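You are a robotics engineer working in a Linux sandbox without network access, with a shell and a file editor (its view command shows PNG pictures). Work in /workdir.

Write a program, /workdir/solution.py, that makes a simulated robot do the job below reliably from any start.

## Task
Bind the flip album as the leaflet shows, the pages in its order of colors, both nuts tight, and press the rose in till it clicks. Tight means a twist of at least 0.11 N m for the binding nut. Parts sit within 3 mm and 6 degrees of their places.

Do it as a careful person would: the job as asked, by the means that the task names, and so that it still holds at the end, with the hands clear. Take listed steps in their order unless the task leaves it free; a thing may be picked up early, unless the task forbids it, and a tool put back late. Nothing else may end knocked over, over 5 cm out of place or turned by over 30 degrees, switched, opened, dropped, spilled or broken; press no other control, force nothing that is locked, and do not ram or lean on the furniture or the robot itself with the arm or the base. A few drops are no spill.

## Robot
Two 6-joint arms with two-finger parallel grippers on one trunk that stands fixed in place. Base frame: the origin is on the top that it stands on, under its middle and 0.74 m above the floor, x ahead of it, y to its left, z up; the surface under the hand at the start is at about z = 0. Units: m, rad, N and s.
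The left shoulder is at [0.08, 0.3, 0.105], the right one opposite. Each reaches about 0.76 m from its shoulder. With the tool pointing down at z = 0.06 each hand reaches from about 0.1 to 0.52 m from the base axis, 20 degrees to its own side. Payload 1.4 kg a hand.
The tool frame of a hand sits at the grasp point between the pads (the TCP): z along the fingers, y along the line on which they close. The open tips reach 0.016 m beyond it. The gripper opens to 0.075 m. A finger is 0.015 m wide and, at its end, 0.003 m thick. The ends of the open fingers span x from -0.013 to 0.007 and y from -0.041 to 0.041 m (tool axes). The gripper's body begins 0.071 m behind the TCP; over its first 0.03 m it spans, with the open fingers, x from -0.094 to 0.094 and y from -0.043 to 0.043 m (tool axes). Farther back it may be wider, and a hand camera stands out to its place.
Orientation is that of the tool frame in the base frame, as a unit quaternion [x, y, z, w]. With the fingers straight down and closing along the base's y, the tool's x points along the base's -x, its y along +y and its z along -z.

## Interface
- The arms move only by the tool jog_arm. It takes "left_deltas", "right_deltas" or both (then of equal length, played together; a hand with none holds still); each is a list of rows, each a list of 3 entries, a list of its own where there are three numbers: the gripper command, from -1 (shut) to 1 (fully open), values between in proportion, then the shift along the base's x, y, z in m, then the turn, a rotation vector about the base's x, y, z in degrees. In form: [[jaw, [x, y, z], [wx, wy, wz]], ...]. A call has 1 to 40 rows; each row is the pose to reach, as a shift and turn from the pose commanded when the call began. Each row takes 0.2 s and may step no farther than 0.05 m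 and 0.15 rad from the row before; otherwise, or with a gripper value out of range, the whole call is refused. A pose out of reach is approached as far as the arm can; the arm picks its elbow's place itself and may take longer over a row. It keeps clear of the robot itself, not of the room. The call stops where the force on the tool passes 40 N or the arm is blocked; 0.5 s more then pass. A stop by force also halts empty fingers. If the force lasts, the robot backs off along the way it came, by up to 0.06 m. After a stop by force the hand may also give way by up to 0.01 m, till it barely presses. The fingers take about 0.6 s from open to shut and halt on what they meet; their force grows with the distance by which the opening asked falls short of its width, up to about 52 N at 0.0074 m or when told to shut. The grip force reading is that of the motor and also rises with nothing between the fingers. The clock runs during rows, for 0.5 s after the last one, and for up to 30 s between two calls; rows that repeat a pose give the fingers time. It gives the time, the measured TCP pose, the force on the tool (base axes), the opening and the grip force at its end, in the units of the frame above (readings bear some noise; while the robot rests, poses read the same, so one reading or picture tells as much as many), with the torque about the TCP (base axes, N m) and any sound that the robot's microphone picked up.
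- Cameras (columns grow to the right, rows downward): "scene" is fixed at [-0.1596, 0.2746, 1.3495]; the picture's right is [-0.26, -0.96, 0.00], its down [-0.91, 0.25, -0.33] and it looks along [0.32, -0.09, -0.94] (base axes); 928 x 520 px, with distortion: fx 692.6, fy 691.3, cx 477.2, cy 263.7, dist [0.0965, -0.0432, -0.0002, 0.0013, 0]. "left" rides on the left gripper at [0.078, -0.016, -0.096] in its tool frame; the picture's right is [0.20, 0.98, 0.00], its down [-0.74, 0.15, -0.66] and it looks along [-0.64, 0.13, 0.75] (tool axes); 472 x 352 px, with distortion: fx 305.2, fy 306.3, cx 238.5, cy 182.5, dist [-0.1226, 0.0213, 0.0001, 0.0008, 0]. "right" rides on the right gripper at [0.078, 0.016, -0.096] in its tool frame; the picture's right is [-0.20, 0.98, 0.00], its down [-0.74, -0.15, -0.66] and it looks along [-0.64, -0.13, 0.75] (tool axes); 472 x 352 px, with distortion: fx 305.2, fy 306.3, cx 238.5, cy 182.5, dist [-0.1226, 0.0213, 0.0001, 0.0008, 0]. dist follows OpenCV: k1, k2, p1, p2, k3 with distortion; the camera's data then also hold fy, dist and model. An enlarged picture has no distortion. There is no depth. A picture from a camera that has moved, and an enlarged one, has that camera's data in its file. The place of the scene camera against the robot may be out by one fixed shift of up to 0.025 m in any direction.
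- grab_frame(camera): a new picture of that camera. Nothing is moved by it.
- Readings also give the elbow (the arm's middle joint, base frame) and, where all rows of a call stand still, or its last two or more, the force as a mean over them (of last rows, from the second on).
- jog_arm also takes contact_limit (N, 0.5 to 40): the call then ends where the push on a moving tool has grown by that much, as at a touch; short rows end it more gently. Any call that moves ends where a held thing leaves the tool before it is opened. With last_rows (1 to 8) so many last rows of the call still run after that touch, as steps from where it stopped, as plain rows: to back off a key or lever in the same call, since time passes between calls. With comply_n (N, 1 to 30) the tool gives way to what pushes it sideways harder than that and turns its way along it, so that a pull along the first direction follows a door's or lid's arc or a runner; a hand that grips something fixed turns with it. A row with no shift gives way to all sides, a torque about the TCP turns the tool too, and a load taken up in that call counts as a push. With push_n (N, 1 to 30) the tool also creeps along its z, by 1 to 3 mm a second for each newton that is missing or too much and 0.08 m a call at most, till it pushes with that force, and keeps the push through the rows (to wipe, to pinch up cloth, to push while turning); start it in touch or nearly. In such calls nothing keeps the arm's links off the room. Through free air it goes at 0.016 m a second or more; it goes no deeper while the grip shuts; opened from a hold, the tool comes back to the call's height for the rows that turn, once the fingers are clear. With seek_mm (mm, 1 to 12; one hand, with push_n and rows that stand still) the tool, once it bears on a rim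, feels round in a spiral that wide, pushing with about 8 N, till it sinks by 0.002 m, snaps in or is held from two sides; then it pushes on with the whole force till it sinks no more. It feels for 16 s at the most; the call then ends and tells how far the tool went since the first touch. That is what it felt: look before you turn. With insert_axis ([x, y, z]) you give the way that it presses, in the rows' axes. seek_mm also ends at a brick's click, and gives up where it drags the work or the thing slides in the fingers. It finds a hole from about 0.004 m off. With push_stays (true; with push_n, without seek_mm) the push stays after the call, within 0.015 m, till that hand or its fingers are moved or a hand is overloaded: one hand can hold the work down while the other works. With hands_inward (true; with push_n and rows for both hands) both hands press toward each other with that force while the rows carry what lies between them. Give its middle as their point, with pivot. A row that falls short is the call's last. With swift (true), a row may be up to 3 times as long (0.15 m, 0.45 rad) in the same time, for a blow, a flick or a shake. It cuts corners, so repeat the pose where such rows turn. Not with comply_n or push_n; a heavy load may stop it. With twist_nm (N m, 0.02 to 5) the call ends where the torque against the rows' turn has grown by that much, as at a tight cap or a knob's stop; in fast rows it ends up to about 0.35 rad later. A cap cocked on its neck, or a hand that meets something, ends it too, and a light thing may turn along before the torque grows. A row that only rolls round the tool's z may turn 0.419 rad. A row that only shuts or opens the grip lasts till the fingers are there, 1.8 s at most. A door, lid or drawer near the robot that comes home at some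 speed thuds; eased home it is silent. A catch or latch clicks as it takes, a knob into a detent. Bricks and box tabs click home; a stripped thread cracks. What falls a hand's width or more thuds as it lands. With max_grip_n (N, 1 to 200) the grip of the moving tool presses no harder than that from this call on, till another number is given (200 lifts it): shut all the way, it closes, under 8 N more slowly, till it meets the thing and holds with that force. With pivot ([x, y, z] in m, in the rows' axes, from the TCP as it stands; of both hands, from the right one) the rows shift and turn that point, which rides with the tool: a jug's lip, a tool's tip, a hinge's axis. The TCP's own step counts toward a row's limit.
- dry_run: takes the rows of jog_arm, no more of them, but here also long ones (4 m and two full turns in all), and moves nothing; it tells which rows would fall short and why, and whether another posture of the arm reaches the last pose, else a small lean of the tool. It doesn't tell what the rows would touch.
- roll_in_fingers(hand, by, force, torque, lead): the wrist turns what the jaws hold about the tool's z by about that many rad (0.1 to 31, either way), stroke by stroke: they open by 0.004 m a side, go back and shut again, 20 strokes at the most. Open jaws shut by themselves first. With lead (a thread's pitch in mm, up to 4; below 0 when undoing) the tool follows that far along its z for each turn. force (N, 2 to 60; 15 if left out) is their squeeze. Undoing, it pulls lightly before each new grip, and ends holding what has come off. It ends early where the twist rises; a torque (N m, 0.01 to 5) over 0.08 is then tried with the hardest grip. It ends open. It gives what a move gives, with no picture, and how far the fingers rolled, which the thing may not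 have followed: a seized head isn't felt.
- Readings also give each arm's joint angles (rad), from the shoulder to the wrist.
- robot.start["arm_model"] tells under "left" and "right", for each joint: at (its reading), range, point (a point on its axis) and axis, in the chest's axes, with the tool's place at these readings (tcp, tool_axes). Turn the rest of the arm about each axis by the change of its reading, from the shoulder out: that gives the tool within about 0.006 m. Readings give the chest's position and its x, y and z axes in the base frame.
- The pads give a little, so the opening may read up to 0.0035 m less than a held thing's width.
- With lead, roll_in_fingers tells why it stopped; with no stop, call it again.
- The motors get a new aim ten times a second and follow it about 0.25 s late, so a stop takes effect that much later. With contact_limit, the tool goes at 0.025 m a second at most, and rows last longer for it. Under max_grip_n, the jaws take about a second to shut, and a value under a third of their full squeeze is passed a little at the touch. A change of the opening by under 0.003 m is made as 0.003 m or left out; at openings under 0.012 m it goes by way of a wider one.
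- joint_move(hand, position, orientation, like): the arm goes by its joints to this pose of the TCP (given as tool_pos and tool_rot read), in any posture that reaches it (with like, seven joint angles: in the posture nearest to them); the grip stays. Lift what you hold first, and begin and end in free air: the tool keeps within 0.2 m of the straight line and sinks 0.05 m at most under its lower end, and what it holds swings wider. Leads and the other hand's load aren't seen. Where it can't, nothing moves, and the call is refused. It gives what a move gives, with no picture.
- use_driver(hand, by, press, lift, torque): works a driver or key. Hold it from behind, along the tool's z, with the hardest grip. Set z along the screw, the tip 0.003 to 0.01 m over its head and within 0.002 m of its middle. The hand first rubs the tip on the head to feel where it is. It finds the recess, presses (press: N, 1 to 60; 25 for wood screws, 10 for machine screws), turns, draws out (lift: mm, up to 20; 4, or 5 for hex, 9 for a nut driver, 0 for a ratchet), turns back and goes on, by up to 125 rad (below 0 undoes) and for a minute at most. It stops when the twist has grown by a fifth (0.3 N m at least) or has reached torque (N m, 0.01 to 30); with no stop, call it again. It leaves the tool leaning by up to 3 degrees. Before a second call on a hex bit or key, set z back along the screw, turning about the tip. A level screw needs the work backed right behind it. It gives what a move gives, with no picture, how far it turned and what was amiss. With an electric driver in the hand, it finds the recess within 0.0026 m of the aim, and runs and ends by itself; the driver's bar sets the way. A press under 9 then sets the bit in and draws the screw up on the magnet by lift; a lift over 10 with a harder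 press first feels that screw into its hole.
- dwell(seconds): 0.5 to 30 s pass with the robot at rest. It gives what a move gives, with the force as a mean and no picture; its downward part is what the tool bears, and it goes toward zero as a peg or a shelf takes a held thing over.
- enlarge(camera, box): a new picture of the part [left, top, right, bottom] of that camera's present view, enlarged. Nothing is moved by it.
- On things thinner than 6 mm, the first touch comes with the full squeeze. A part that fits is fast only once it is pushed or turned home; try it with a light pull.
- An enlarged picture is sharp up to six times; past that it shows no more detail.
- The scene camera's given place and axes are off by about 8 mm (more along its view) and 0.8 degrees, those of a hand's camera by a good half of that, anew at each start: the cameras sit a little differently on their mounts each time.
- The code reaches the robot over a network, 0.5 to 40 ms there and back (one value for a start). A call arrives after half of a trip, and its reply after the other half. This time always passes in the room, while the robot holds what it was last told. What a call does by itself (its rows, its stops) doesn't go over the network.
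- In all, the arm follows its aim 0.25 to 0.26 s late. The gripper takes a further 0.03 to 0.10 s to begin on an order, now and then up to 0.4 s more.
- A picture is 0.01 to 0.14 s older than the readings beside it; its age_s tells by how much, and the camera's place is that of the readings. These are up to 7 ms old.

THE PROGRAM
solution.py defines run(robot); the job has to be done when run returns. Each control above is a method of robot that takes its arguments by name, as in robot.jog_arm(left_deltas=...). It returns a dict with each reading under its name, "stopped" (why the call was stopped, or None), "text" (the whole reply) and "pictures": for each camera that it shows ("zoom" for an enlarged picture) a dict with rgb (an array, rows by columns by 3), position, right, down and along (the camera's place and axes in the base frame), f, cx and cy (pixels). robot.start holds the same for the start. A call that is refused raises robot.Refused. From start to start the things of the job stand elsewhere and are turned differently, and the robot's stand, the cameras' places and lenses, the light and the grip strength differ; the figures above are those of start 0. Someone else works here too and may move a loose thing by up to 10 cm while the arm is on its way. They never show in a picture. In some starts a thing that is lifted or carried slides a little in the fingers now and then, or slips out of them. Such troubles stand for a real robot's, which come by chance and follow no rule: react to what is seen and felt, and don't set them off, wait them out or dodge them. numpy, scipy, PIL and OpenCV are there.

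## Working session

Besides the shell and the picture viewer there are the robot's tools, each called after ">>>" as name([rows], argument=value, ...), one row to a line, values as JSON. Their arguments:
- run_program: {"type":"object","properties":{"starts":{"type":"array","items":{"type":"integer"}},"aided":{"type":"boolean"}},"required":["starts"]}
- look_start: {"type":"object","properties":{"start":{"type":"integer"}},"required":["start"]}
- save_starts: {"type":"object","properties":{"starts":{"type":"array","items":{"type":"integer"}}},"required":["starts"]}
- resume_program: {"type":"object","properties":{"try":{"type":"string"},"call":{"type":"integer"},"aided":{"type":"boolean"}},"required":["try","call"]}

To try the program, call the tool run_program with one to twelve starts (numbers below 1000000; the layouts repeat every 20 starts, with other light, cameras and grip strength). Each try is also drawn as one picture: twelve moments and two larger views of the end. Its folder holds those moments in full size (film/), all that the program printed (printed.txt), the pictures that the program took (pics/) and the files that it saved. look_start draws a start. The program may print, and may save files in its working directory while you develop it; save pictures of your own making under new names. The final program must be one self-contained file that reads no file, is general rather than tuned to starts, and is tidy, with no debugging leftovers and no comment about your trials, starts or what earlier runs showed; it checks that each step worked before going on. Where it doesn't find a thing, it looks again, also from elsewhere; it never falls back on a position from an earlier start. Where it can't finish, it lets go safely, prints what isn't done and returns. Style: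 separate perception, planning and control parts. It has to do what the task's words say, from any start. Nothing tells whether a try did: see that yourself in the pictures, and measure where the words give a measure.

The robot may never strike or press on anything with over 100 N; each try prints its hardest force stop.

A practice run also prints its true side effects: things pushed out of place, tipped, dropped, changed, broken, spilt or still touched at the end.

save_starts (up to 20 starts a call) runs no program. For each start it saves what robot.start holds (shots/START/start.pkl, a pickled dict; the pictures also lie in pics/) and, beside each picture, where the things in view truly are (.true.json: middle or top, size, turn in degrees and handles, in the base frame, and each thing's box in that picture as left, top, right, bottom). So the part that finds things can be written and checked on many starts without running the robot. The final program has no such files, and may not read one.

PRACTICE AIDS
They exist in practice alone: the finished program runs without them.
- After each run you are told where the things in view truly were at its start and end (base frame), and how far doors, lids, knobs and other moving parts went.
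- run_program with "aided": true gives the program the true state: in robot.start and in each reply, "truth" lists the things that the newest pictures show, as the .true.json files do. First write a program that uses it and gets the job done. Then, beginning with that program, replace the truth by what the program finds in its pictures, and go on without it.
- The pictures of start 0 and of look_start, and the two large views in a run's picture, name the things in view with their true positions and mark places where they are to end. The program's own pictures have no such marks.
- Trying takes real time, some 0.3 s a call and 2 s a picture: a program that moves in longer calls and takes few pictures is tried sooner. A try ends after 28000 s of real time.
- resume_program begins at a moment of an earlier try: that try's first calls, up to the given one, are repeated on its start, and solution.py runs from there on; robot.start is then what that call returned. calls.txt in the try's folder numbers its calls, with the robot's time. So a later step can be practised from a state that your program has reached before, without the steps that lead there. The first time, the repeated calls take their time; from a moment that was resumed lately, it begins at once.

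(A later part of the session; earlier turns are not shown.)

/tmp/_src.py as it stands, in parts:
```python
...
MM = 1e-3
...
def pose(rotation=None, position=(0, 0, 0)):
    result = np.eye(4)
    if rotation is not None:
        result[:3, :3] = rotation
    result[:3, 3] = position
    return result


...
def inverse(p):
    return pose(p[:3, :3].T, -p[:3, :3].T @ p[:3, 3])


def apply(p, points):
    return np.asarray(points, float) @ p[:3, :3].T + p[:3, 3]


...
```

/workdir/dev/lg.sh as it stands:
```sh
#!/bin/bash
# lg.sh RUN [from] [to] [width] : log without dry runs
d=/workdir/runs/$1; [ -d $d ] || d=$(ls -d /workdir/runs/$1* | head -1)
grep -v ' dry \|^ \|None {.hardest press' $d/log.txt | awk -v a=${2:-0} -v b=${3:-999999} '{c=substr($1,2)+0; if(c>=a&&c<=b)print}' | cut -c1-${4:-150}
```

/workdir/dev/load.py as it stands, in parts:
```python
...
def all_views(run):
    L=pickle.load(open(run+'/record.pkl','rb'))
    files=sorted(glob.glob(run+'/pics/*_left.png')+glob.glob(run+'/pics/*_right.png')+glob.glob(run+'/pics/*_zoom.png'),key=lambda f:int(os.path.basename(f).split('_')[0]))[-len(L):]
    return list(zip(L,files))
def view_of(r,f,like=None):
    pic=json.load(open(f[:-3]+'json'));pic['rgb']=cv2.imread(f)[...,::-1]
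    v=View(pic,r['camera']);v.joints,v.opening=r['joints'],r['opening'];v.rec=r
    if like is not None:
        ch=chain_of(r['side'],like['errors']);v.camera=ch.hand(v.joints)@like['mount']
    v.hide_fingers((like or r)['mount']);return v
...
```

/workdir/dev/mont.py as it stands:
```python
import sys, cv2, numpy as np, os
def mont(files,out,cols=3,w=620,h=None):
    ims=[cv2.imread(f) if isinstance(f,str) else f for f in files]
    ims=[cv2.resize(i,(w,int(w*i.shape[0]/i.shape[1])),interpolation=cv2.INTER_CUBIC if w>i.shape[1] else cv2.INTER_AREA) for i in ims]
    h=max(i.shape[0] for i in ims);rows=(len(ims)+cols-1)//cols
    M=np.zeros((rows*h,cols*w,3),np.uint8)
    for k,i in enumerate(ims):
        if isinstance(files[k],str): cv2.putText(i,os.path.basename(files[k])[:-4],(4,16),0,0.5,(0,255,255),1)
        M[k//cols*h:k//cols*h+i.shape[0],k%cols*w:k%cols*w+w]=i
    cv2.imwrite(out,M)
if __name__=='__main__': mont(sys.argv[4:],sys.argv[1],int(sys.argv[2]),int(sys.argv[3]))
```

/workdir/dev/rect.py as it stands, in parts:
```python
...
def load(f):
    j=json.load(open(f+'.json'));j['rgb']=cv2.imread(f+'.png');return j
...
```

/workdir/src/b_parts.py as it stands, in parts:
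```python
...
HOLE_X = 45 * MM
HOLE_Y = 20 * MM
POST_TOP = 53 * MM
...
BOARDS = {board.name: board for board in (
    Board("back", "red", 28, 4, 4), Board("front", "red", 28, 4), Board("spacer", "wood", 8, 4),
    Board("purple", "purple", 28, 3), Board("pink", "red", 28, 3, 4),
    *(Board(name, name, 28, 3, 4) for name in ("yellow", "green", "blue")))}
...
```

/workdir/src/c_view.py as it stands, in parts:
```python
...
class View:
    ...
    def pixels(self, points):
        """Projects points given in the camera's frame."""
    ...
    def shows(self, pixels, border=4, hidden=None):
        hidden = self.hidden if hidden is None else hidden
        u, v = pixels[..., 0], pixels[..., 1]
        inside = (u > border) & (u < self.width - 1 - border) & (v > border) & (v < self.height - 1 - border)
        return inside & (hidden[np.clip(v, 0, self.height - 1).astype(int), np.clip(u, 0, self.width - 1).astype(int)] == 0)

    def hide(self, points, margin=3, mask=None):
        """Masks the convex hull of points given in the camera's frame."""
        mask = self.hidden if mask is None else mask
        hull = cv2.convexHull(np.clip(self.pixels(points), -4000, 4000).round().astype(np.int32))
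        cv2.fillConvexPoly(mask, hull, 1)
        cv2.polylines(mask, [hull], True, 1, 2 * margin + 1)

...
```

```bash
cd /workdir; for r in 054_start120 055_start127 056_start122; do echo == $r; dev/lg.sh $r 0 99999 200 | grep -v 'layer\|held' | head -50; done
```

```text
== 054_start120
c396 sight back 0.2704 115 (10.0 -14.2 -12.2 | -5.3 -4.4 0.0) -5.918 8.129
c400 sight back 0.286 74 (-3.1 -4.2 -0.4 | 2.7 3.4 0.1) 5.679 3.729
c408 spotted blue [0.2302 0.2433 0.0249] [28.5 -41.5 -104]
c417 sweep from blue [0.2578 0.2332 0.0527] (-0.6 -0.5 0.1 | 0.2 -0.2 -0.1) [53, 53, 53, 53, 53, 53, 54, 53, 27, 22, 22, 22, 22, 22, 22, 22, 22, 22]
c418 swept blue [0.1939 0.2566 0.0217] [2.4 -1.5 17.7] (0.3 33.7 -23.1 | -9.1 1.2 0.3) None
c423 spotted blue [0.2142 0.2492 0.0144] [13.1 -18.5 -109.3]
c432 sweep from blue [0.2474 0.2369 0.0534] (-0.1 -0.5 -0.3 | -0.1 0.2 -0.1) [53, 53, 53, 53, 53, 29, 21, 21, 21, 21, 21, 21, 21, 21, 21, 21, 21, 21]
c433 swept blue [0.1837 0.2606 0.0214] [4.1 -1.1 3.3] (-2.1 12.4 -5.3 | -2.8 -0.5 0.5) None
c438 spotted blue [0.1841 0.2611 0.0059] [7.2 -4.9 -110]
c441 sight back 0.9769 284 (0.8 3.5 0.1 | 2.7 -0.3 -0.4) 5.959 1.059
c444 !! jog_arm None {'left hand out of reach, approached as far as the arm can': "row 8 (row 8: the arm would meet the robot's body; short by 0.006 m and 0.017 rad)"}
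c447 !! jog_arm None {'left hand out of reach, approached as far as the arm can': "row 6 (row 6: the arm would meet the robot's body; short by 0.011 m and 0.017 rad)"}
c455 !! jog_arm None {'left hand out of reach, approached as far as the arm can': "row 36 (row 36: the arm would meet the robot's body; short by 0.014 m and 0.0 rad)"}
c477 !! jog_arm None {'left hand out of reach, approached as far as the arm can': "row 34 (row 34: the arm would meet the robot's body; short by 0.007 m and 0.0 rad)"}
c488 !! jog_arm None {'left hand out of reach, approached as far as the arm can': "row 15 (row 15: the arm would meet the robot's body; short by 0.006 m and 0.0 rad)"}
c497 !! jog_arm None {'left hand out of reach, approached as far as the arm can': "row 37 (row 37: the arm would meet the robot's body; short by 0.009 m and 0.0 rad)"}
c508 !! jog_arm None {'left hand out of reach, approached as far as the arm can': "row 6 (row 6: the arm would meet the robot's body; short by 0.007 m and 0.0 rad)"}
c511 !! jog_arm None {'left hand out of reach, approached as far as the arm can': "row 6 (row 6: the arm would meet the robot's body; short by 0.009 m and 0.017 rad)"}
c519 !! jog_arm None {'left hand out of reach, approached as far as the arm can': "row 36 (row 36: the arm would meet the robot's body; short by 0.014 m and 0.0 rad)"}
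c542 !! jog_arm None {'left hand out of reach, approached as far as the arm can': "row 37 (row 37: the arm would meet the robot's body; short by 0.012 m and 0.0 rad)"}
c547 !! jog_arm None {'left hand out of reach, approached as far as the arm can': "row 6 (row 6: the arm would meet the robot's body; short by 0.008 m and 0.0 rad)"}
c556 !! jog_arm None {'left hand out of reach, approached as far as the arm can': "row 37 (row 37: the arm would meet the robot's body; short by 0.014 m and 0.0 rad)"}
c590 sweep from blue [0.2134 0.3294 0.0168] (2.4 0.7 -7.7 | -0.3 -0.0 -0.2) [17, 17, 17, 17, 17, 17, 17, 17, 17, 17, 17, 17, 17, 17, 17, 17, 17, 17]
c591 swept blue [0.1901 0.2654 0.0168] [2.8 3.6 5.8] (10.7 3.7 -6.1 | -1.1 2.1 -0.2) None
c596 spotted blue [0.1484 0.2142 0.0032] [4.1 -3.6 -116.5]
c1413 Traceback (most recent call last):
sol.Unfinished: no way to take hold of the blue

== 055_start127
c319 sight back 0.2973 119 (3.2 2.3 -10.0 | 1.5 -2.7 -0.3) -4.028 3.062
c323 sight back 0.4112 176 (-1.6 -0.1 -1.9 | -3.1 -0.8 -0.2) 4.149 3.216
c327 spotted yellow [0.2117 0.1963 0.014] [10 -19.1 -123.6]
c335 sweep from yellow [0.2411 0.176 0.038] (-0.6 -0.6 -0.3 | -0.1 -0.2 -0.3) [38, 38, 38, 38, 38, 38, 22, 22, 22, 22, 22, 22, 22, 22, 22, 22, 22, 22]
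c336 swept yellow [0.1852 0.2147 0.022] [4.2 -2.7 1.4] (2.2 14.1 -4.3 | -2.9 0.6 0.6) None
c341 spotted yellow [0.1843 0.2166 0.0055] [0.3 -0.3 -124.5]
c344 sight back 0.8993 270 (-0.5 0.7 0.1 | 0.2 0.0 0.1) 6.138 0.177
c348 sight yellow 1 323 (0.8 0.2 -0.3 | 0.7 -0.2 -0.4) 5.203 1.059
c354 grip yellow 3 0.0552 14.3 (1.3 0.6 -2.7 | -0.2 0.2 -0.2)
c359 posts 1 13 0.9643 (-1.5 -0.1 -0.0 | -0.0 -0.0 0.0)
c361    hover [-0.1 -0 4.2 -0.1 0.1 4.4]
c363    in [-0.2 -0.8 -6.6 -0.2 -0.8 -6.6]
c364    down [-0.2 -0.8 0.1 -0.2 -0.6 0.1]
c369 sight back 0.8719 350 (-1.4 -0.6 0.7 | -0.3 0.3 0.1) 6.634 0.3932
== 056_start122
c198 sight back 0.5012 250 (-2.2 -15.2 -0.6 | -0.1 -1.1 -3.2) 5.367 1.104
c202 sight back 0.4579 201 (1.1 -12.8 -3.9 | 1.5 -4.3 -5.6) 2.062 4.526
c206 spotted pink [0.2271 0.1687 0.0135] [0.2 0 -126.1]
c216 sight pink 1 312 (-0.6 -1.3 0.4 | 0.1 -0.3 -0.3) 13.91 0.1782
c221 grip pink 113 0.0556 7.7 (-0.3 -0.4 -4.0 | 0.4 0.2 -0.3)
c223 rearrange pink left [0.08 0.52 0] 0 0
c237 spotted pink [0.0812 0.5196 0.0024] [0.1 -0.9 -89.8]
c241 sight back 0.9326 188 (1.9 1.4 -0.1 | 0.2 -0.2 -0.5) 5.874 0.2415
c245 sight pink 0.9885 309 (-0.4 -1.5 -2.1 | 0.1 0.8 0.3) 0.3083 0.8502
c250 grip pink 3 0.0556 8.2 (-0.9 0.9 -4.4 | -0.1 0.2 -0.1)
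c255 posts 0 0 0.5 (0.0 -0.0 0.0 | 0.0 -0.0 -0.0)
c255 SETBACK pink 0.0556 [0.2125 0.2001 0.0647]
c272 sight back 0.944 182 (-0.4 -0.1 0.4 | 0.2 0.1 -0.0) 6.443 0.2003
c276 sight pink 1 299 (1.7 -0.6 0.2 | 0.1 0.1 0.4) 0.4717 1.015
c281 grip pink 3 0.0556 8.2 (-0.6 -0.0 -5.1 | 0.0 -0.1 -0.2)
c286 posts 0 0 0.5 (0.0 -0.0 0.0 | 0.0 -0.0 0.0)
c286 SETBACK pink 0.0556 [0.2124 0.1994 0.0661]
c303 sight back 0.9464 188 (-0.2 -0.3 0.3 | 0.1 0.0 -0.0) 6.282 0.07234
c307 sight pink 0.9975 296 (2.0 -0.6 -0.0 | 0.0 0.0 0.3) 0.4311 1.033
c312 grip pink 3 0.0556 7.6 (-1.4 -1.2 -4.5 | 0.2 -0.1 0.1)
c317 posts 0.375 3 0.875 (-0.0 -0.1 -0.0 | 0.0 -0.0 0.0)
c317 SETBACK pink 0.0556 [0.2118 0.2026 0.0659]
c334 sight back 0.9213 184 (0.0 0.7 0.2 | 0.2 -0.0 0.0) 6.197 0.1942
c338 sight pink 0.9977 304 (1.6 -1.0 0.1 | -0.1 -0.1 0.1) 0.4929 0.876
c343 grip pink 3 0.0552 12.9 (-0.1 -0.2 -4.2 | -0.1 0.0 -0.3)
c348 posts 0 0 0.5 (0.0 -0.0 0.0 | -0.0 0.0 0.0)
c348 SETBACK pink 0.0552 [0.213 0.2006 0.0652]
c365 sight back 0.9732 188 (0.2 -0.4 -0.0 | 0.0 -0.1 0.1) 5.992 0.1139
c369 sight pink 1 305 (1.3 -0.7 -0.1 | 0.2 0.1 -0.0) 0.3759 1.084
c376 grip pink 3 0.0552 13.1 (-0.0 1.0 -4.8 | 0.3 -0.0 -0.1)
c381 posts 0.125 1 0.75 (-0.1 -0.2 -0.0 | 0.0 -0.0 0.0)
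c381 SETBACK pink 0.0552 [0.2139 0.203 0.0642]
c398 sight back 0.9339 182 (-0.2 0.4 0.1 | 0.1 0.0 -0.2) 6.086 0.15
c402 sight pink 0.9977 307 (1.3 -0.7 -0.3 | 0.0 -0.2 0.2) 0.02967 1.044
c409 grip pink 3 0.0552 13.3 (0.4 -0.1 -4.9 | -0.2 0.2 -0.0)
c414 posts 0 0 0.5 (0.2 -0.0 -0.0 | -0.0 0.0 -0.0)
c414 SETBACK pink 0.0552 [0.213 0.1992 0.0678]
c431 sight back 0.9036 180 (-0.3 -0.0 0.4 | 0.2 0.1 0.1) 6.387 0.2147
c435 sight pink 0.9733 315 (0.2 -0.7 0.4 | 0.0 0.3 -0.0) 0.4135 1.192
c440 grip pink 3 0.0552 13 (0.7 -2.4 -4.7 | -0.3 0.6 0.2)
c445 posts 0 0 0.5 (0.0 -0.0 0.0 | -0.0 0.0 -0.0)
c445 SETBACK pink 0.0552 [0.2139 0.2006 0.0654]
c462 sight back 0.9643 187 (0.1 0.1 0.4 | 0.1 0.0 -0.1) 6.385 0.1457
c466 sight pink 0.9954 304 (0.2 0.4 -0.0 | 0.2 -0.2 0.4) 0.4164 1.287
c473 grip pink 3 0.0556 7.9 (-0.8 0.1 -5.2 | 0.2 -0.0 0.0)
c478 posts 0.125 1 0.75 (-0.2 -0.4 -0.0 | 0.0 -0.0 0.0)
c478 SETBACK pink 0.0556 [0.212 0.2013 0.0671]
c495 sight back 0.9518 189 (-0.0 -0.1 0.5 | 0.2 -0.1 -0.0) 6.483 0.2005
c499 sight pink 0.991 306 (1.1 -0.2 0.0 | -0.1 -0.2 0.4) 0.4403 1.144
c504 grip pink 3 0.0556 7.4 (1.7 0.3 -4.1 | -0.2 -0.1 0.1)
```

```bash
cd /workdir; for d in runs/046_start* runs/047_start*; do echo -n "$(basename $d): "; grep -h ' posts \|SETBACK' $d/log.txt | awk '{ if ($2=="posts") printf "%s ", $4; else printf "[S %s] ", $3}' | cut -c1-230; echo; done; cat dev/load.py; sed -n 1,235p src/c_view.py | grep -n "def \|class "
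```

```text
046_start101: 103 23 152 25 156 26 18 20 148 47 140 44 125 233 236 222 31 [S nut] 93 100 

046_start102: 91 11 18 141 13 140 139 146 12 151 22 138 22 31 117 217 236 68 108 91 

046_start103: 102 25 158 25 165 45 164 46 164 44 128 214 210 61 80 91 

046_start106: 88 19 23 144 22 148 25 142 39 142 39 120 115 237 104 100 

046_start107: 88 12 13 145 136 11 137 12 133 45 127 39 113 215 201 26 62 73 75 76 75 74 76 24 [S rose] 90 [S rose] 90 

046_start108: 103 12 12 152 2 [S yellow] 9 153 138 146 [S spacer] 161 12 149 13 40 153 12 129 224 242 82 85 

046_start110: 98 15 156 20 158 [S green] 

046_start111: 91 12 165 11 145 12 147 7 7 [S blue] 11 139 12 123 211 97 98 87 

046_start13: 86 11 141 12 140 12 12 138 11 130 11 11 114 218 36 74 [S rose] 72 

046_start14: 89 10 141 13 11 140 15 163 [S blue] 25 18 150 12 24 124 226 233 [S nut] 80 106 101 169 

046_start15: 100 25 22 157 24 157 29 153 44 152 44 133 220 247 33 [S nut] 115 112 103 

046_start19: 97 10 161 149 17 150 13 160 167 45 168 42 49 137 209 211 97 94 

047_start120: [S back] 89 10 11 11 136 [S yellow] 11 141 141 11 138 [S blue] 

047_start121: [S back] [S spacer] 105 25 24 [S spacer] 168 24 163 [S green] 53 [S spacer] 156 [S blue] [S blue] [S blue] 48 [S spacer] 139 [S purple] 51 134 [S nut] 220 112 103 102 103 100 102 101 102 [S rose] 105 

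047_start122: [S back] 95 [S pink] 

047_start123: [S back] [S spacer] 

047_start124: [S yellow] 

047_start125: [S back] 

047_start126: 
047_start127: [S back] [S spacer] 150 12 12 [S spacer] 147 136 153 [S yellow] 

047_start128: 93 [S pink] 

047_start129: [S back] [S spacer] [S back] 

047_start130: [S back] 83 11 11 [S spacer] 162 11 144 [S green] 12 [S spacer] 165 26 126 [S purple] 19 [S front] 122 117 [S nut] 139 [S nut] 222 239 [S nut] 102 105 101 [S rose] 87 

047_start131: [S back] 89 [S pink] 12 13 [S spacer] 136 [S yellow] 12 [S spacer] 146 145 [S green] 12 12 12 12 53 [S spacer] 181 12 [S spacer] 139 [S purple] 12 10 122 [S nut] 221 [S nut] 72 [S rose] 78 [S rose] 82 

import glob, pickle, sys, os, json, time
sys.path.insert(0,'/workdir/dev')
from mont import mont
_src=''.join(open(f).read() for f in sorted(glob.glob('/workdir/src/[a-y]_*.py')))
open('/tmp/_src.py','w').write(_src)
exec(compile(_src,'/tmp/_src.py','exec'))
np.set_printoptions(suppress=True,linewidth=200,precision=2)
cv2.setNumThreads(1)
def draw(view,fits,z=2,gamma=1.0):
    im=cv2.resize((255*(view.rgb[...,::-1]/255.)**gamma).astype(np.uint8),None,fx=z,fy=z,interpolation=cv2.INTER_CUBIC)
    for c in cv2.findContours(view.hidden,cv2.RETR_LIST,cv2.CHAIN_APPROX_SIMPLE)[0]: cv2.polylines(im,[c*z],True,(255,128,0),1)
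    for f in fits:
        m=f.matches;P=view.pixels(apply(f.seen,m.points))
        for p,t,w,g,e in zip(P,m.targets,m.weights,f.good,m.expected):
            if e: cv2.circle(im,tuple((((t if g else p)+.5)*z-.5).round().astype(int)),1,(0,255,0) if g else (0,0,255),-1)
    return im
def truth_of(k):
    out=[]
    for f in sorted(glob.glob('/workdir/shots/%d/pics/*.true.json'%(k%20))):
        d=json.load(open(f));d=d if isinstance(d,list) else d['things']
        for t in d:
            if not any(t['name']==u['name'] and t['centre']==u['centre'] for u in out): out.append(t)
    return out
class Replay:
    def __init__(s,D): s.start=D['start'];s.pic=None
    def grab_frame(s,camera): return {'pictures':{camera:s.pic}}
def replay(run):
    D=pickle.load(open(run+'/out.pkl','rb'));rb=Replay(D);arms={s:Arm(rb,s) for s in('left','right')};views=[]
    for o in D['out']:
        a=arms[o['side']];a.note(o['last']);rb.pic=o['pic'];v=a.look();v.tag=o['tag'];v.arm=a;views.append(v)
    return D,arms,views
def calibrated(run):
    from cal1 import layout
    D,arms,views=replay(run);C=pickle.load(open(run+'/cal.pkl','rb'))
    for s,a in arms.items():
        a.mount=C[s][0];a.chain.adopt(C[s][1])
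        for v in views:
            if v.arm is a: a.update(v)
    if 'G' not in C:
        lay=dict(layout(D['truth']));F=[f for v in views[:10] for f in find_boards(v,['yellow','purple','green','front','blue'])]
        A=np.array([complex(*lay[f.model.name][:2,3]) for f in F]);B=np.array([complex(*f.world[:2,3]) for f in F]);z=((B-B.mean())*np.conj(A-A.mean())).sum();z/=abs(z);t=B.mean()-z*A.mean()
        C['G']=flat_pose(t.real,t.imag,0,np.angle(z));C['boards']=[(n,C['G']@W) for n,W in layout(D['truth'])];pickle.dump(C,open(run+'/cal.pkl','wb'))
    D['G']=C['G'];D['boards']=C['boards']
    return D,arms,views
def recorded(run,call):
    L=pickle.load(open(run+'/record.pkl','rb'))
    files=sorted(glob.glob(run+'/pics/*_left.png')+glob.glob(run+'/pics/*_right.png')+glob.glob(run+'/pics/*_zoom.png'),key=lambda f:int(os.path.basename(f).split('_')[0]))[-len(L):]
    r,f=[(r,f) for r,f in zip(L,files) if r['call']<=call][-1]
    pic=json.load(open(f[:-3]+'json'));pic['rgb']=cv2.imread(f)[...,::-1]
    v=View(pic,r['camera']);v.joints,v.opening=r['joints'],r['opening'];v.hide_fingers(r['mount']);v.rec=r
    return v
def kept(run):
    out=[]
    for r in pickle.load(open(run+'/record.pkl','rb')):
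        if r.get('jpg') is None: continue
        f,c,d=r['lens'];C=r['camera']
        v=View(dict(rgb=cv2.imdecode(r['jpg'],1),f=f[0],fy=f[1],cx=c[0],cy=c[1],dist=d,right=C[:3,0],down=C[:3,1],along=C[:3,2],position=C[:3,3]),C)
        v.joints,v.opening=r['joints'],r['opening'];v.hide_fingers(r['mount']);v.rec=r;out.append(v)
    return out
def all_views(run):
    L=pickle.load(open(run+'/record.pkl','rb'))
    files=sorted(glob.glob(run+'/pics/*_left.png')+glob.glob(run+'/pics/*_right.png')+glob.glob(run+'/pics/*_zoom.png'),key=lambda f:int(os.path.basename(f).split('_')[0]))[-len(L):]
    return list(zip(L,files))
def view_of(r,f,like=None):
    pic=json.load(open(f[:-3]+'json'));pic['rgb']=cv2.imread(f)[...,::-1]
    v=View(pic,r['camera']);v.joints,v.opening=r['joints'],r['opening'];v.rec=r
    if like is not None:
        ch=chain_of(r['side'],like['errors']);v.camera=ch.hand(v.joints)@like['mount']
    v.hide_fingers((like or r)['mount']);return v
_START=[None]
def chain_of(side,errors=None):
    if _START[0] is None: _START[0]=pickle.load(open('/workdir/shots/0/start.pkl','rb'))
    ch=CalibratedChain(_START[0],side)
    if errors is not None: ch.adopt(errors)
    return ch
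def load_state(path):
    import types,weakref
    m=types.ModuleType('sol');m.__dict__.update(globals());sys.modules['sol']=m
    d=dict(BOARDS);d.update(NUT=NUT,ROSE=ROSE)
    class U(pickle.Unpickler):
        def persistent_load(s,k): return {'robot':None,'weak':weakref.WeakSet(),'none':None,**d}[k]
    return U(open(path,'rb')).load()
def balanced(run):
    L=all_views(run)
    g={s:white_balance([view_of(r,f) for r,f in L if r['side']==s and r['call']<62 and 'zoom' not in f]) for s in('left','right')}
    def get(call):
        r,f=[(r,f) for r,f in L if r['call']<=call][-1];v=view_of(r,f);v.image=v.rgb*g[r['side']];return v
    get.gains=g
    return get
def state_before(run,c):
    return load_state(max((p for p in glob.glob(run+'/state_*.pkl') if int(p.split('_')[-1][:-4])<=c),key=lambda p:int(p.split('_')[-1][:-4])))
10:def hue_saturation_value(colours):
15:def ramp(values, middle, width):
19:def colour_score(colours, name):
29:class View:
32:    def __init__(self, picture, camera=None):
45:    def pixels(self, points):
56:    def project(self, points):
59:    def rays(self, pixels):
65:    def on_plane(self, pixels, z):
69:    def sample(self, pixels, image=None):
75:    def shows(self, pixels, border=4, hidden=None):
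81:    def hide(self, points, margin=3, mask=None):
88:    def covers(self, body, points):
93:    def clutter(self, points):
99:    def is_bare(self, points):
105:    def hide_fingers(self, mount):
113:def edge_profiles(view, pixels, normals, reach):
122:def strongest_edges(profiles, likeness, reach):
136:def colour_likeness(colours, wanted):
143:class Matches:
148:    def __init__(self, points, targets, normals, weights, expected, groups=None):
154:    def joined(many, group_step=GROUP_STEP):
159:    def errors(self, view, seen):
162:    def slopes(self, view, seen):
169:def match_board(view, board, seen, reach, place=None, hidden=None):
191:class Fit:
194:    def __init__(self, view, seen, matches, model):
209:    def world(self):
217:def fit_edges(view, match, seen, reaches, prior=None, information=LOOSE_PRIOR, model=None):
232:def fit_board(view, board, seen, reaches=(8, 5, 3, 2), **prior):
```

```bash
cd /workdir; grep -v '^ ' runs/054_start120/log.txt | awk '{c=substr($1,2)+0; if(c>=441&&c<=480)print}' | cut -c1-260 | head -50; cat dev/hooks.py
```

```text
c441 sight back 0.9769 284 (0.8 3.5 0.1 | 2.7 -0.3 -0.4) 5.959 1.059
c444 !! jog_arm None {'left hand out of reach, approached as far as the arm can': "row 8 (row 8: the arm would meet the robot's body; short by 0.006 m and 0.017 rad)"}
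c445    dry left hand would fall short: row 1 (row 1: the arm would meet the robot's body; short by 0.046 m and 0.0 rad; another posture of the arm reaches the last pose)
c447 !! jog_arm None {'left hand out of reach, approached as far as the arm can': "row 6 (row 6: the arm would meet the robot's body; short by 0.011 m and 0.017 rad)"}
c448    dry left hand would fall short: row 1 (row 1: the arm would meet the robot's body; short by 0.049 m and 0.0 rad; another posture of the arm reaches the last pose)
c449    dry left hand would fall short: row 1 (row 1: the arm would meet the robot's body; short by 0.052 m and 3.107 rad; another posture of the arm reaches the last pose)
c450    dry left hand would fall short: row 6, 7, 8, 9, 10, 11, 12, 13, 14, 15, 16, 17, 18, 19, 20, 21, 22, 23, 24, 25, 26, 27, 28, 29 (row 6: the arm would meet the robot's body; short by 0.003 m and 0.087 rad; no clear posture reaches the last pose from here
c451    dry left hand would fall short: row 27, 28, 29, 30 (row 27: the arm would meet the robot's body; short by 0.005 m and 2.74 rad; no clear posture reaches the last pose from here; it does with the tool turned by [-0.244, 0.087, -0.035] rad about the base
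c452    dry left hand would fall short: row 14, 15, 16, 17, 18, 19, 20, 21, 22, 23, 24, 25, 26, 27, 28, 29, 30, 31, 32 (row 14: the arm would meet the robot's body; short by 0.002 m and 0.14 rad; no clear posture reaches the last pose from here; it does with t
c453    dry left hand would fall short: row 29, 30, 31, 32, 33 (row 29: the arm would meet the robot's body; short by 0.004 m and 2.496 rad; no clear posture reaches the last pose from here; it does with the tool turned by [-0.244, 0.087, -0.035] rad about the
c454    dry left hand would fall short: row 29, 30, 31, 32, 33, 34, 35 (row 29: joint 4, 6 at its end (1 is at the shoulder); short by 0.002 m and 2.304 rad; no clear posture reaches the last pose from here; it does with the tool turned by [-0.244, 0.087, -0.0
c455 !! jog_arm None {'left hand out of reach, approached as far as the arm can': "row 36 (row 36: the arm would meet the robot's body; short by 0.014 m and 0.0 rad)"}
c456    dry left hand would fall short: row 1 (row 1: the arm would meet the robot's body; short by 0.056 m and 3.107 rad; another posture of the arm reaches the last pose)
c457    dry left hand would fall short: row 1 (row 1: the arm would meet the robot's body; short by 0.058 m and 0.0 rad; another posture of the arm reaches the last pose)
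c458    dry left hand would fall short: row 6 (row 6: the arm would meet the robot's body; short by 0.009 m and 0.0 rad; no clear posture reaches the last pose from here; it does with the tool turned by [-0.244, 0.087, -0.035] rad about the base axes)
c459    dry left hand would fall short: row 19 (row 19: the arm would meet the robot's body; short by 0.012 m and 0.0 rad; no clear posture reaches the last pose from here; it does with the tool turned by [-0.244, 0.087, -0.035] rad about the base axes)
c460    dry left hand would fall short: row 8 (row 8: the arm would meet the robot's body; short by 0.011 m and 0.0 rad; no clear posture reaches the last pose from here; it does with the tool turned by [-0.244, 0.087, -0.035] rad about the base axes)
c461    dry left hand would fall short: row 21 (row 21: the arm would meet the robot's body; short by 0.009 m and 0.0 rad; no clear posture reaches the last pose from here; it does with the tool turned by [-0.244, 0.087, -0.035] rad about the base axes)
c462    dry left hand would fall short: row 12 (row 12: the arm would meet the robot's body; short by 0.009 m and 0.0 rad; no clear posture reaches the last pose from here; it does with the tool turned by [-0.244, 0.087, -0.035] rad about the base axes)
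c463    dry left hand would fall short: row 24 (row 24: the arm would meet the robot's body; short by 0.011 m and 0.0 rad; no clear posture reaches the last pose from here; it does with the tool turned by [-0.244, 0.087, -0.035] rad about the base axes)
c464    dry left hand would fall short: row 15 (row 15: the arm would meet the robot's body; short by 0.003 m and 0.0 rad; no clear posture reaches the last pose from here; it does with the tool turned by [-0.244, 0.087, -0.035] rad about the base axes)
c465    dry left hand would fall short: row 21 (row 21: the arm would meet the robot's body; short by 0.003 m and 0.0 rad; no clear posture reaches the last pose from here; it does with the tool turned by [-0.244, 0.087, -0.035] rad about the base axes)
c466    dry left hand would fall short: row 17 (row 17: the arm would meet the robot's body; short by 0.005 m and 0.0 rad; no clear posture reaches the last pose from here; it does with the tool turned by [-0.244, 0.087, -0.035] rad about the base axes)
c467    dry left hand would fall short: row 22 (row 22: the arm would meet the robot's body; short by 0.003 m and 0.0 rad; no clear posture reaches the last pose from here; it does with the tool turned by [-0.244, 0.087, -0.035] rad about the base axes)
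c468    dry left hand would fall short: row 20 (row 20: the arm would meet the robot's body; short by 0.003 m and 0.0 rad; no clear posture reaches the last pose from here; it does with the tool turned by [-0.244, 0.087, -0.035] rad about the base axes)
c469    dry left hand would fall short: row 25 (row 25: the arm would meet the robot's body; short by 0.003 m and 0.0 rad; no clear posture reaches the last pose from here; it does with the tool turned by [-0.244, 0.087, -0.035] rad about the base axes)
c470    dry left hand would fall short: row 1 (row 1: the arm would meet the robot's body; short by 0.056 m and 3.107 rad; another posture of the arm reaches the last pose)
c471    dry left hand would fall short: row 1 (row 1: the arm would meet the robot's body; short by 0.058 m and 0.0 rad; another posture of the arm reaches the last pose)
c472    dry left hand would fall short: row 1 (row 1: the arm would meet the robot's body; short by 0.055 m and 3.054 rad; another posture of the arm reaches the last pose)
c473    dry left hand would fall short: row 6, 7, 8, 9, 10, 11, 12, 14, 15, 16, 17, 18, 19, 20, 21, 22, 23, 24, 25, 26, 27, 28, 29, 30, 31, 32 (row 6: the arm would meet the robot's body; short by 0.005 m and 0.14 rad; no clear posture reaches the last pose fr
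c474    dry left hand would fall short: row 29, 30, 31, 32 (row 29: the arm would meet the robot's body; short by 0.004 m and 2.531 rad; no clear posture reaches the last pose from here; it does with the tool turned by [0.105, 0.244, -0.017] rad about the base
c475    dry left hand would fall short: row 16, 17, 18, 19, 20, 21, 22, 23, 24, 25, 26, 27, 28, 29, 30, 31, 32, 33, 34 (row 16: the arm would meet the robot's body; short by 0.002 m and 0.105 rad; no clear posture reaches the last pose from here; it does with 
c476    dry left hand would fall short: row 30, 31, 32, 33, 34 (row 30: joint 6 at its end (1 is at the shoulder); short by 0.003 m and 2.286 rad; no clear posture reaches the last pose from here; it does with the tool turned by [0.105, 0.244, -0.017] rad abou
c477 !! jog_arm None {'left hand out of reach, approached as far as the arm can': "row 34 (row 34: the arm would meet the robot's body; short by 0.007 m and 0.0 rad)"}
c478    dry left hand would fall short: row 1 (row 1: the arm would meet the robot's body; short by 0.052 m and 0.14 rad; another posture of the arm reaches the last pose)
c479    dry left hand would fall short: row 1 (row 1: the arm would meet the robot's body; short by 0.053 m and 3.107 rad; another posture of the arm reaches the last pose)
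c480    dry left hand would fall short: row 1 (row 1: the arm would meet the robot's body; short by 0.051 m and 0.0 rad; another posture of the arm reaches the last pose)
import pickle, traceback, time, os
LOG=open('log.txt','w');PICS=[0]
def fmt(x):
    if isinstance(x,np.ndarray):
        if x.shape==(6,) and getattr(fmt,'pose',True) and np.abs(x[:3]).max()<.05: return '(%.1f %.1f %.1f | %.1f %.1f %.1f)'%(*x[:3]*1e3,*x[3:]/DEG)
        return '['+' '.join('%.4g'%round(v,4 if np.abs(x).max()<.7 else 1) for v in x.ravel())+']'
    if isinstance(x,(float,np.floating)): return '%.4g'%x
    return str(x)
def say(*a):
    LOG.write('c%d '%CALLS[0]+' '.join(fmt(x) for x in a)+'\n');LOG.flush()
JOB=[None];CALLS=[0];KEEP=[False];RECORD=[];JOGS=[]
class Spy:
    def __init__(s,robot): s._r=robot;s.start=robot.start;s.Refused=robot.Refused;s.truth={}
    def __getattr__(s,name):
        f=getattr(s._r,name)
        def g(**k):
            r=f(**k);CALLS[0]+=1
            if name=='dry_run':
                if 'every row is in reach' not in r['text']: say('   dry',r['text'][:330].replace('\n',' '))
                return r
            if name not in('grab_frame','enlarge'): JOGS.append((CALLS[0],name,k,{a:b for a,b in r.items() if a not in('pictures','truth','text')}))
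            extra={a:b for a,b in r.items() if a not in s.start and a not in('taken','truth') and 'times;' not in a and 'allow' not in a and 'mean' not in a}
            if r['stopped'] or extra: say('!!',name,r['stopped'],str(extra)[:400])
            if 'truth' in r and r.get('pictures'): s.truth=r['truth']
            return r
        return g
_look=Arm.adopt
def look(self,v):
    v=_look(self,v);v.call=CALLS[0];RECORD.append(dict(call=CALLS[0],jpg=cv2.imencode('.png',v.rgb)[1] if KEEP[0] else None,lens=(v.focal,v.centre,v.dist),side=self.side,joints=v.joints,opening=v.opening,camera=v.camera,mount=self.mount,errors=self.chain.errors,held=self.held,fits=[],truth=self.robot.truth));v.record=RECORD[-1];return v
Arm.adopt=look
_fit=Thing.fit
def fit(self,view,*a,**k):
    f=_fit(self,view,*a,**k);m=f.matches
    view.record['fits'].append(dict(name=type(self).__name__+':'+self.model.name,px=view.pixels(apply(f.seen,m.points)),good=f.good,expected=m.expected,seen=f.seen,start=a[0],share=f.share,hidden=None));return f
Thing.fit=fit
_ft=fit_turned
def fit_turned(view,part,point,known=()):
    f=_ft(view,part,point,known);m=f.matches
    view.record['fits'].append(dict(name=part.name,px=view.pixels(apply(f.seen,m.points)),good=f.good,expected=m.expected,seen=f.seen,start=point,share=f.share,hidden=None));return f
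def guarded(robot,body):
    job=JOB[0]=Job(Spy(robot))
    try: body(job)
    except Exception:
        t=traceback.format_exc();say(t);print(t[-300:])
    pickle.dump(RECORD,open('record.pkl','wb'));pickle.dump(({a:b for a,b in robot.start.items() if a not in('pictures','truth')},JOGS),open('jogs.pkl','wb'))
    return job
import sys,types,io,base64,zlib
_m=types.ModuleType('sol');sys.modules['sol']=_m
for _k,_v in list(globals().items()):
    if isinstance(_v,type) and _v.__module__ in('<run_path>','__main__','builtins') and _k[0].isupper():
        try: _v.__module__='sol';setattr(_m,_k,_v)
        except TypeError: pass
def _models():
    d=dict(BOARDS);d.update({k:globals()[k] for k in('NUT','ROSE') if k in globals()});return d
class _P(pickle.Pickler):
    def persistent_id(s,o):
        if isinstance(o,Spy): return 'robot'
        if isinstance(o,weakref.WeakSet): return 'weak'
        if isinstance(o,(View,Fit)): return 'none'
        for k,v in _models().items():
            if o is v: return k
class _U(pickle.Unpickler):
    def persistent_load(s,k): return {'robot':s.spy,'weak':weakref.WeakSet(),'none':None,**_models()}[k]
def checkpoint(tag=''):
    with open('state_%d.pkl'%CALLS[0],'wb') as f: _P(f).dump(JOB[0])
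    say('== checkpoint',tag)
def resumed(robot,path,body):
    spy=Spy(robot);u=_U(open(path,'rb'));u.spy=spy;job=JOB[0]=u.load();CALLS[0]=int(path.split('_')[-1][:-4])
    try: body(job)
    except Exception:
        t=traceback.format_exc();say(t);print(t[-200:])
    pickle.dump(RECORD,open('record.pkl','wb'));pickle.dump(({a:b for a,b in robot.start.items() if a not in('pictures','truth')},JOGS),open('jogs.pkl','wb'))
    return job
def nut_truth(r):
    B=[t for t in r.truth if t['name']=='back cover']
    if not B: return ''
    B=B[0];s='album %s %d t%d'%(B['centre'][:2],B['yaw'],B['tilt'])
    for t in sorted(r.truth,key=lambda t:-t['centre'][0]):
        if t['name'] in('binding nut','paper rose') and t['foot_top_z'][0]>.04:
            d=turn(-EZ*B['yaw']*DEG)@(np.array(t['centre'])-B['centre'])*1e3
            s+=' | %s (%.0f %.0f) z%.0f rel %d t%d'%(t['name'][-4:],d[0],d[1],t['foot_top_z'][0]*1e3,(t['yaw']-B['yaw'])%360,t['tilt'])
    return s
def noted(view,f):
    m=f.matches;view.record['fits'].append(dict(name='post',px=view.pixels(apply(f.seen,m.points)),good=f.good,expected=m.expected,seen=f.seen,start=None,share=f.share,hidden=None));return ''
```

```bash
cd /workdir; cat > /tmp/h.py <<'EOF'
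exec(open('/workdir/dev/load.py').read())
import re,collections
res=collections.defaultdict(list)
offs=[(dx,dy,dz) for dx in (-10,0,8,16,24,32) for dy in (42,45,50,55) for dz in (12,20)]
for run in sorted(glob.glob('runs/046_start*')+['runs/056_start122','runs/047_start130','runs/047_start131']):
    calls=[int(l.split()[0][1:]) for l in open(run+'/log.txt') if ' posts ' in l]
    L={r['call']:(r,f) for r,f in all_views(run)}
    for c in calls:
        if c not in L: continue
        r,f=L[c];names=[x['name'] for x in r['fits']]
        if not names[0].startswith('Flat') or 'spacer' in names[0]: continue
        board=BOARDS[names[0][5:]];v=view_of(r,f);held=r['fits'][0]['seen']
        hid=v.hidden.copy();v.hide(apply(held,board.points),4,hid)
        tool=inverse(r['mount']);head=np.sign(held[:3,0]@tool[:3,0])
        P=np.array([(x+a,HOLE_Y+b,z) for x in(-HOLE_X,HOLE_X) for a,b in((2.5e-3,0),(-2.5e-3,0),(0,2.5e-3),(0,-2.5e-3)) for z in(.044,.047,.050,.053)])
        row=[]
        for dx,dy,dz in offs:
            al=held@pose(None,(-dx*MM*head,dy*MM,-POST_TOP-dz*MM))
            s=v.shows(v.pixels(apply(al,P)),8,hid);row.append((s[:16].mean(),s[16:].mean()))
        res[head].append(row)
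for head,R in res.items():
    R=np.array(R);print('head',head,len(R))
    for o,k in zip(offs,range(99)): print(o,R[:,k].mean(0),'both %.2f'%(R[:,k].min(1)>.6).mean(),'none %.2f'%(R[:,k].max(1)<.6).mean())
EOF
python3 /tmp/h.py
```

```text
head -1.0 103
(-10, 42, 12) [0.98 0.06] both 0.02 none 0.00
(-10, 42, 20) [0.98 0.1 ] both 0.05 none 0.00
(-10, 45, 12) [0.98 0.11] both 0.07 none 0.01
(-10, 45, 20) [0.97 0.2 ] both 0.12 none 0.01
(-10, 50, 12) [0.95 0.3 ] both 0.17 none 0.02
(-10, 50, 20) [0.97 0.5 ] both 0.38 none 0.01
(-10, 55, 12) [0.9 0.6] both 0.47 none 0.04
(-10, 55, 20) [0.94 0.82] both 0.73 none 0.02
(0, 42, 12) [1. 0.] both 0.00 none 0.00
(0, 42, 20) [1.   0.01] both 0.01 none 0.00
(0, 45, 12) [1.   0.01] both 0.01 none 0.00
(0, 45, 20) [1.   0.02] both 0.01 none 0.00
(0, 50, 12) [1.   0.03] both 0.02 none 0.00
(0, 50, 20) [1.   0.07] both 0.03 none 0.00
(0, 55, 12) [0.98 0.09] both 0.08 none 0.01
(0, 55, 20) [0.99 0.17] both 0.15 none 0.01
(8, 42, 12) [1. 0.] both 0.00 none 0.00
(8, 42, 20) [1. 0.] both 0.00 none 0.00
(8, 45, 12) [1. 0.] both 0.00 none 0.00
(8, 45, 20) [1.   0.01] both 0.00 none 0.00
(8, 50, 12) [1.   0.01] both 0.00 none 0.00
(8, 50, 20) [1.   0.02] both 0.02 none 0.00
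(8, 55, 12) [1.   0.02] both 0.02 none 0.00
(8, 55, 20) [1.   0.04] both 0.02 none 0.00
(16, 42, 12) [1. 0.] both 0.00 none 0.00
(16, 42, 20) [1. 0.] both 0.00 none 0.00
(16, 45, 12) [1. 0.] both 0.00 none 0.00
(16, 45, 20) [1. 0.] both 0.00 none 0.00
(16, 50, 12) [1. 0.] both 0.00 none 0.00
(16, 50, 20) [1.   0.01] both 0.00 none 0.00
(16, 55, 12) [1.   0.01] both 0.00 none 0.00
(16, 55, 20) [1.   0.02] both 0.02 none 0.00
(24, 42, 12) [1. 0.] both 0.00 none 0.00
(24, 42, 20) [1. 0.] both 0.00 none 0.01
(24, 45, 12) [1. 0.] both 0.00 none 0.00
(24, 45, 20) [1. 0.] both 0.00 none 0.00
(24, 50, 12) [1. 0.] both 0.00 none 0.00
(24, 50, 20) [1. 0.] both 0.00 none 0.00
(24, 55, 12) [1. 0.] both 0.00 none 0.00
(24, 55, 20) [1. 0.] both 0.00 none 0.00
(32, 42, 12) [1. 0.] both 0.00 none 0.00
(32, 42, 20) [0.99 0.  ] both 0.00 none 0.01
(32, 45, 12) [1. 0.] both 0.00 none 0.00
(32, 45, 20) [1. 0.] both 0.00 none 0.01
(32, 50, 12) [1. 0.] both 0.00 none 0.00
(32, 50, 20) [1. 0.] both 0.00 none 0.00
(32, 55, 12) [1. 0.] both 0.00 none 0.00
(32, 55, 20) [1. 0.] both 0.00 none 0.00
head 1.0 14
(-10, 42, 12) [0.74 0.  ] both 0.00 none 0.14
(-10, 42, 20) [0.93 0.  ] both 0.00 none 0.07
(-10, 45, 12) [0.98 0.  ] both 0.00 none 0.00
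(-10, 45, 20) [1. 0.] both 0.00 none 0.00
(-10, 50, 12) [1. 0.] both 0.00 none 0.00
(-10, 50, 20) [1. 0.] both 0.00 none 0.00
(-10, 55, 12) [1. 0.] both 0.00 none 0.00
(-10, 55, 20) [1. 0.] both 0.00 none 0.00
(0, 42, 12) [0.14 0.14] both 0.00 none 0.71
(0, 42, 20) [0.19 0.14] both 0.00 none 0.71
(0, 45, 12) [0.17 0.14] both 0.00 none 0.71
(0, 45, 20) [0.38 0.14] both 0.00 none 0.71
(0, 50, 12) [0.57 0.13] both 0.00 none 0.64
(0, 50, 20) [0.81 0.14] both 0.00 none 0.00
(0, 55, 12) [0.98 0.12] both 0.14 none 0.00
(0, 55, 20) [1.   0.13] both 0.14 none 0.00
(8, 42, 12) [0.14 0.63] both 0.00 none 0.14
(8, 42, 20) [0.14 0.45] both 0.00 none 0.57
(8, 45, 12) [0.14 0.58] both 0.00 none 0.29
(8, 45, 20) [0.14 0.38] both 0.00 none 0.64
(8, 50, 12) [0.14 0.5 ] both 0.00 none 0.57
(8, 50, 20) [0.18 0.32] both 0.00 none 0.71
(8, 55, 12) [0.29 0.43] both 0.00 none 0.57
(8, 55, 20) [0.57 0.26] both 0.00 none 0.57
(16, 42, 12) [0.09 1.  ] both 0.07 none 0.00
(16, 42, 20) [0.13 0.96] both 0.14 none 0.00
(16, 45, 12) [0.12 0.99] both 0.14 none 0.00
(16, 45, 20) [0.14 0.96] both 0.14 none 0.00
(16, 50, 12) [0.14 0.98] both 0.14 none 0.00
(16, 50, 20) [0.14 0.95] both 0.07 none 0.00
(16, 55, 12) [0.14 0.96] both 0.14 none 0.00
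(16, 55, 20) [0.14 0.93] both 0.00 none 0.00
(24, 42, 12) [0. 1.] both 0.00 none 0.00
(24, 42, 20) [0.04 1.  ] both 0.00 none 0.00
(24, 45, 12) [0.03 1.  ] both 0.00 none 0.00
(24, 45, 20) [0.09 1.  ] both 0.07 none 0.00
(24, 50, 12) [0.11 1.  ] both 0.14 none 0.00
(24, 50, 20) [0.14 1.  ] both 0.14 none 0.00
(24, 55, 12) [0.14 1.  ] both 0.14 none 0.00
(24, 55, 20) [0.14 1.  ] both 0.14 none 0.00
(32, 42, 12) [0. 1.] both 0.00 none 0.00
(32, 42, 20) [0. 1.] both 0.00 none 0.00
(32, 45, 12) [0. 1.] both 0.00 none 0.00
(32, 45, 20) [0. 1.] both 0.00 none 0.00
(32, 50, 12) [0.01 1.  ] both 0.00 none 0.00
(32, 50, 20) [0.07 1.  ] both 0.07 none 0.00
(32, 55, 12) [0.09 1.  ] both 0.07 none 0.00
(32, 55, 20) [0.14 1.  ] both 0.14 none 0.00
```

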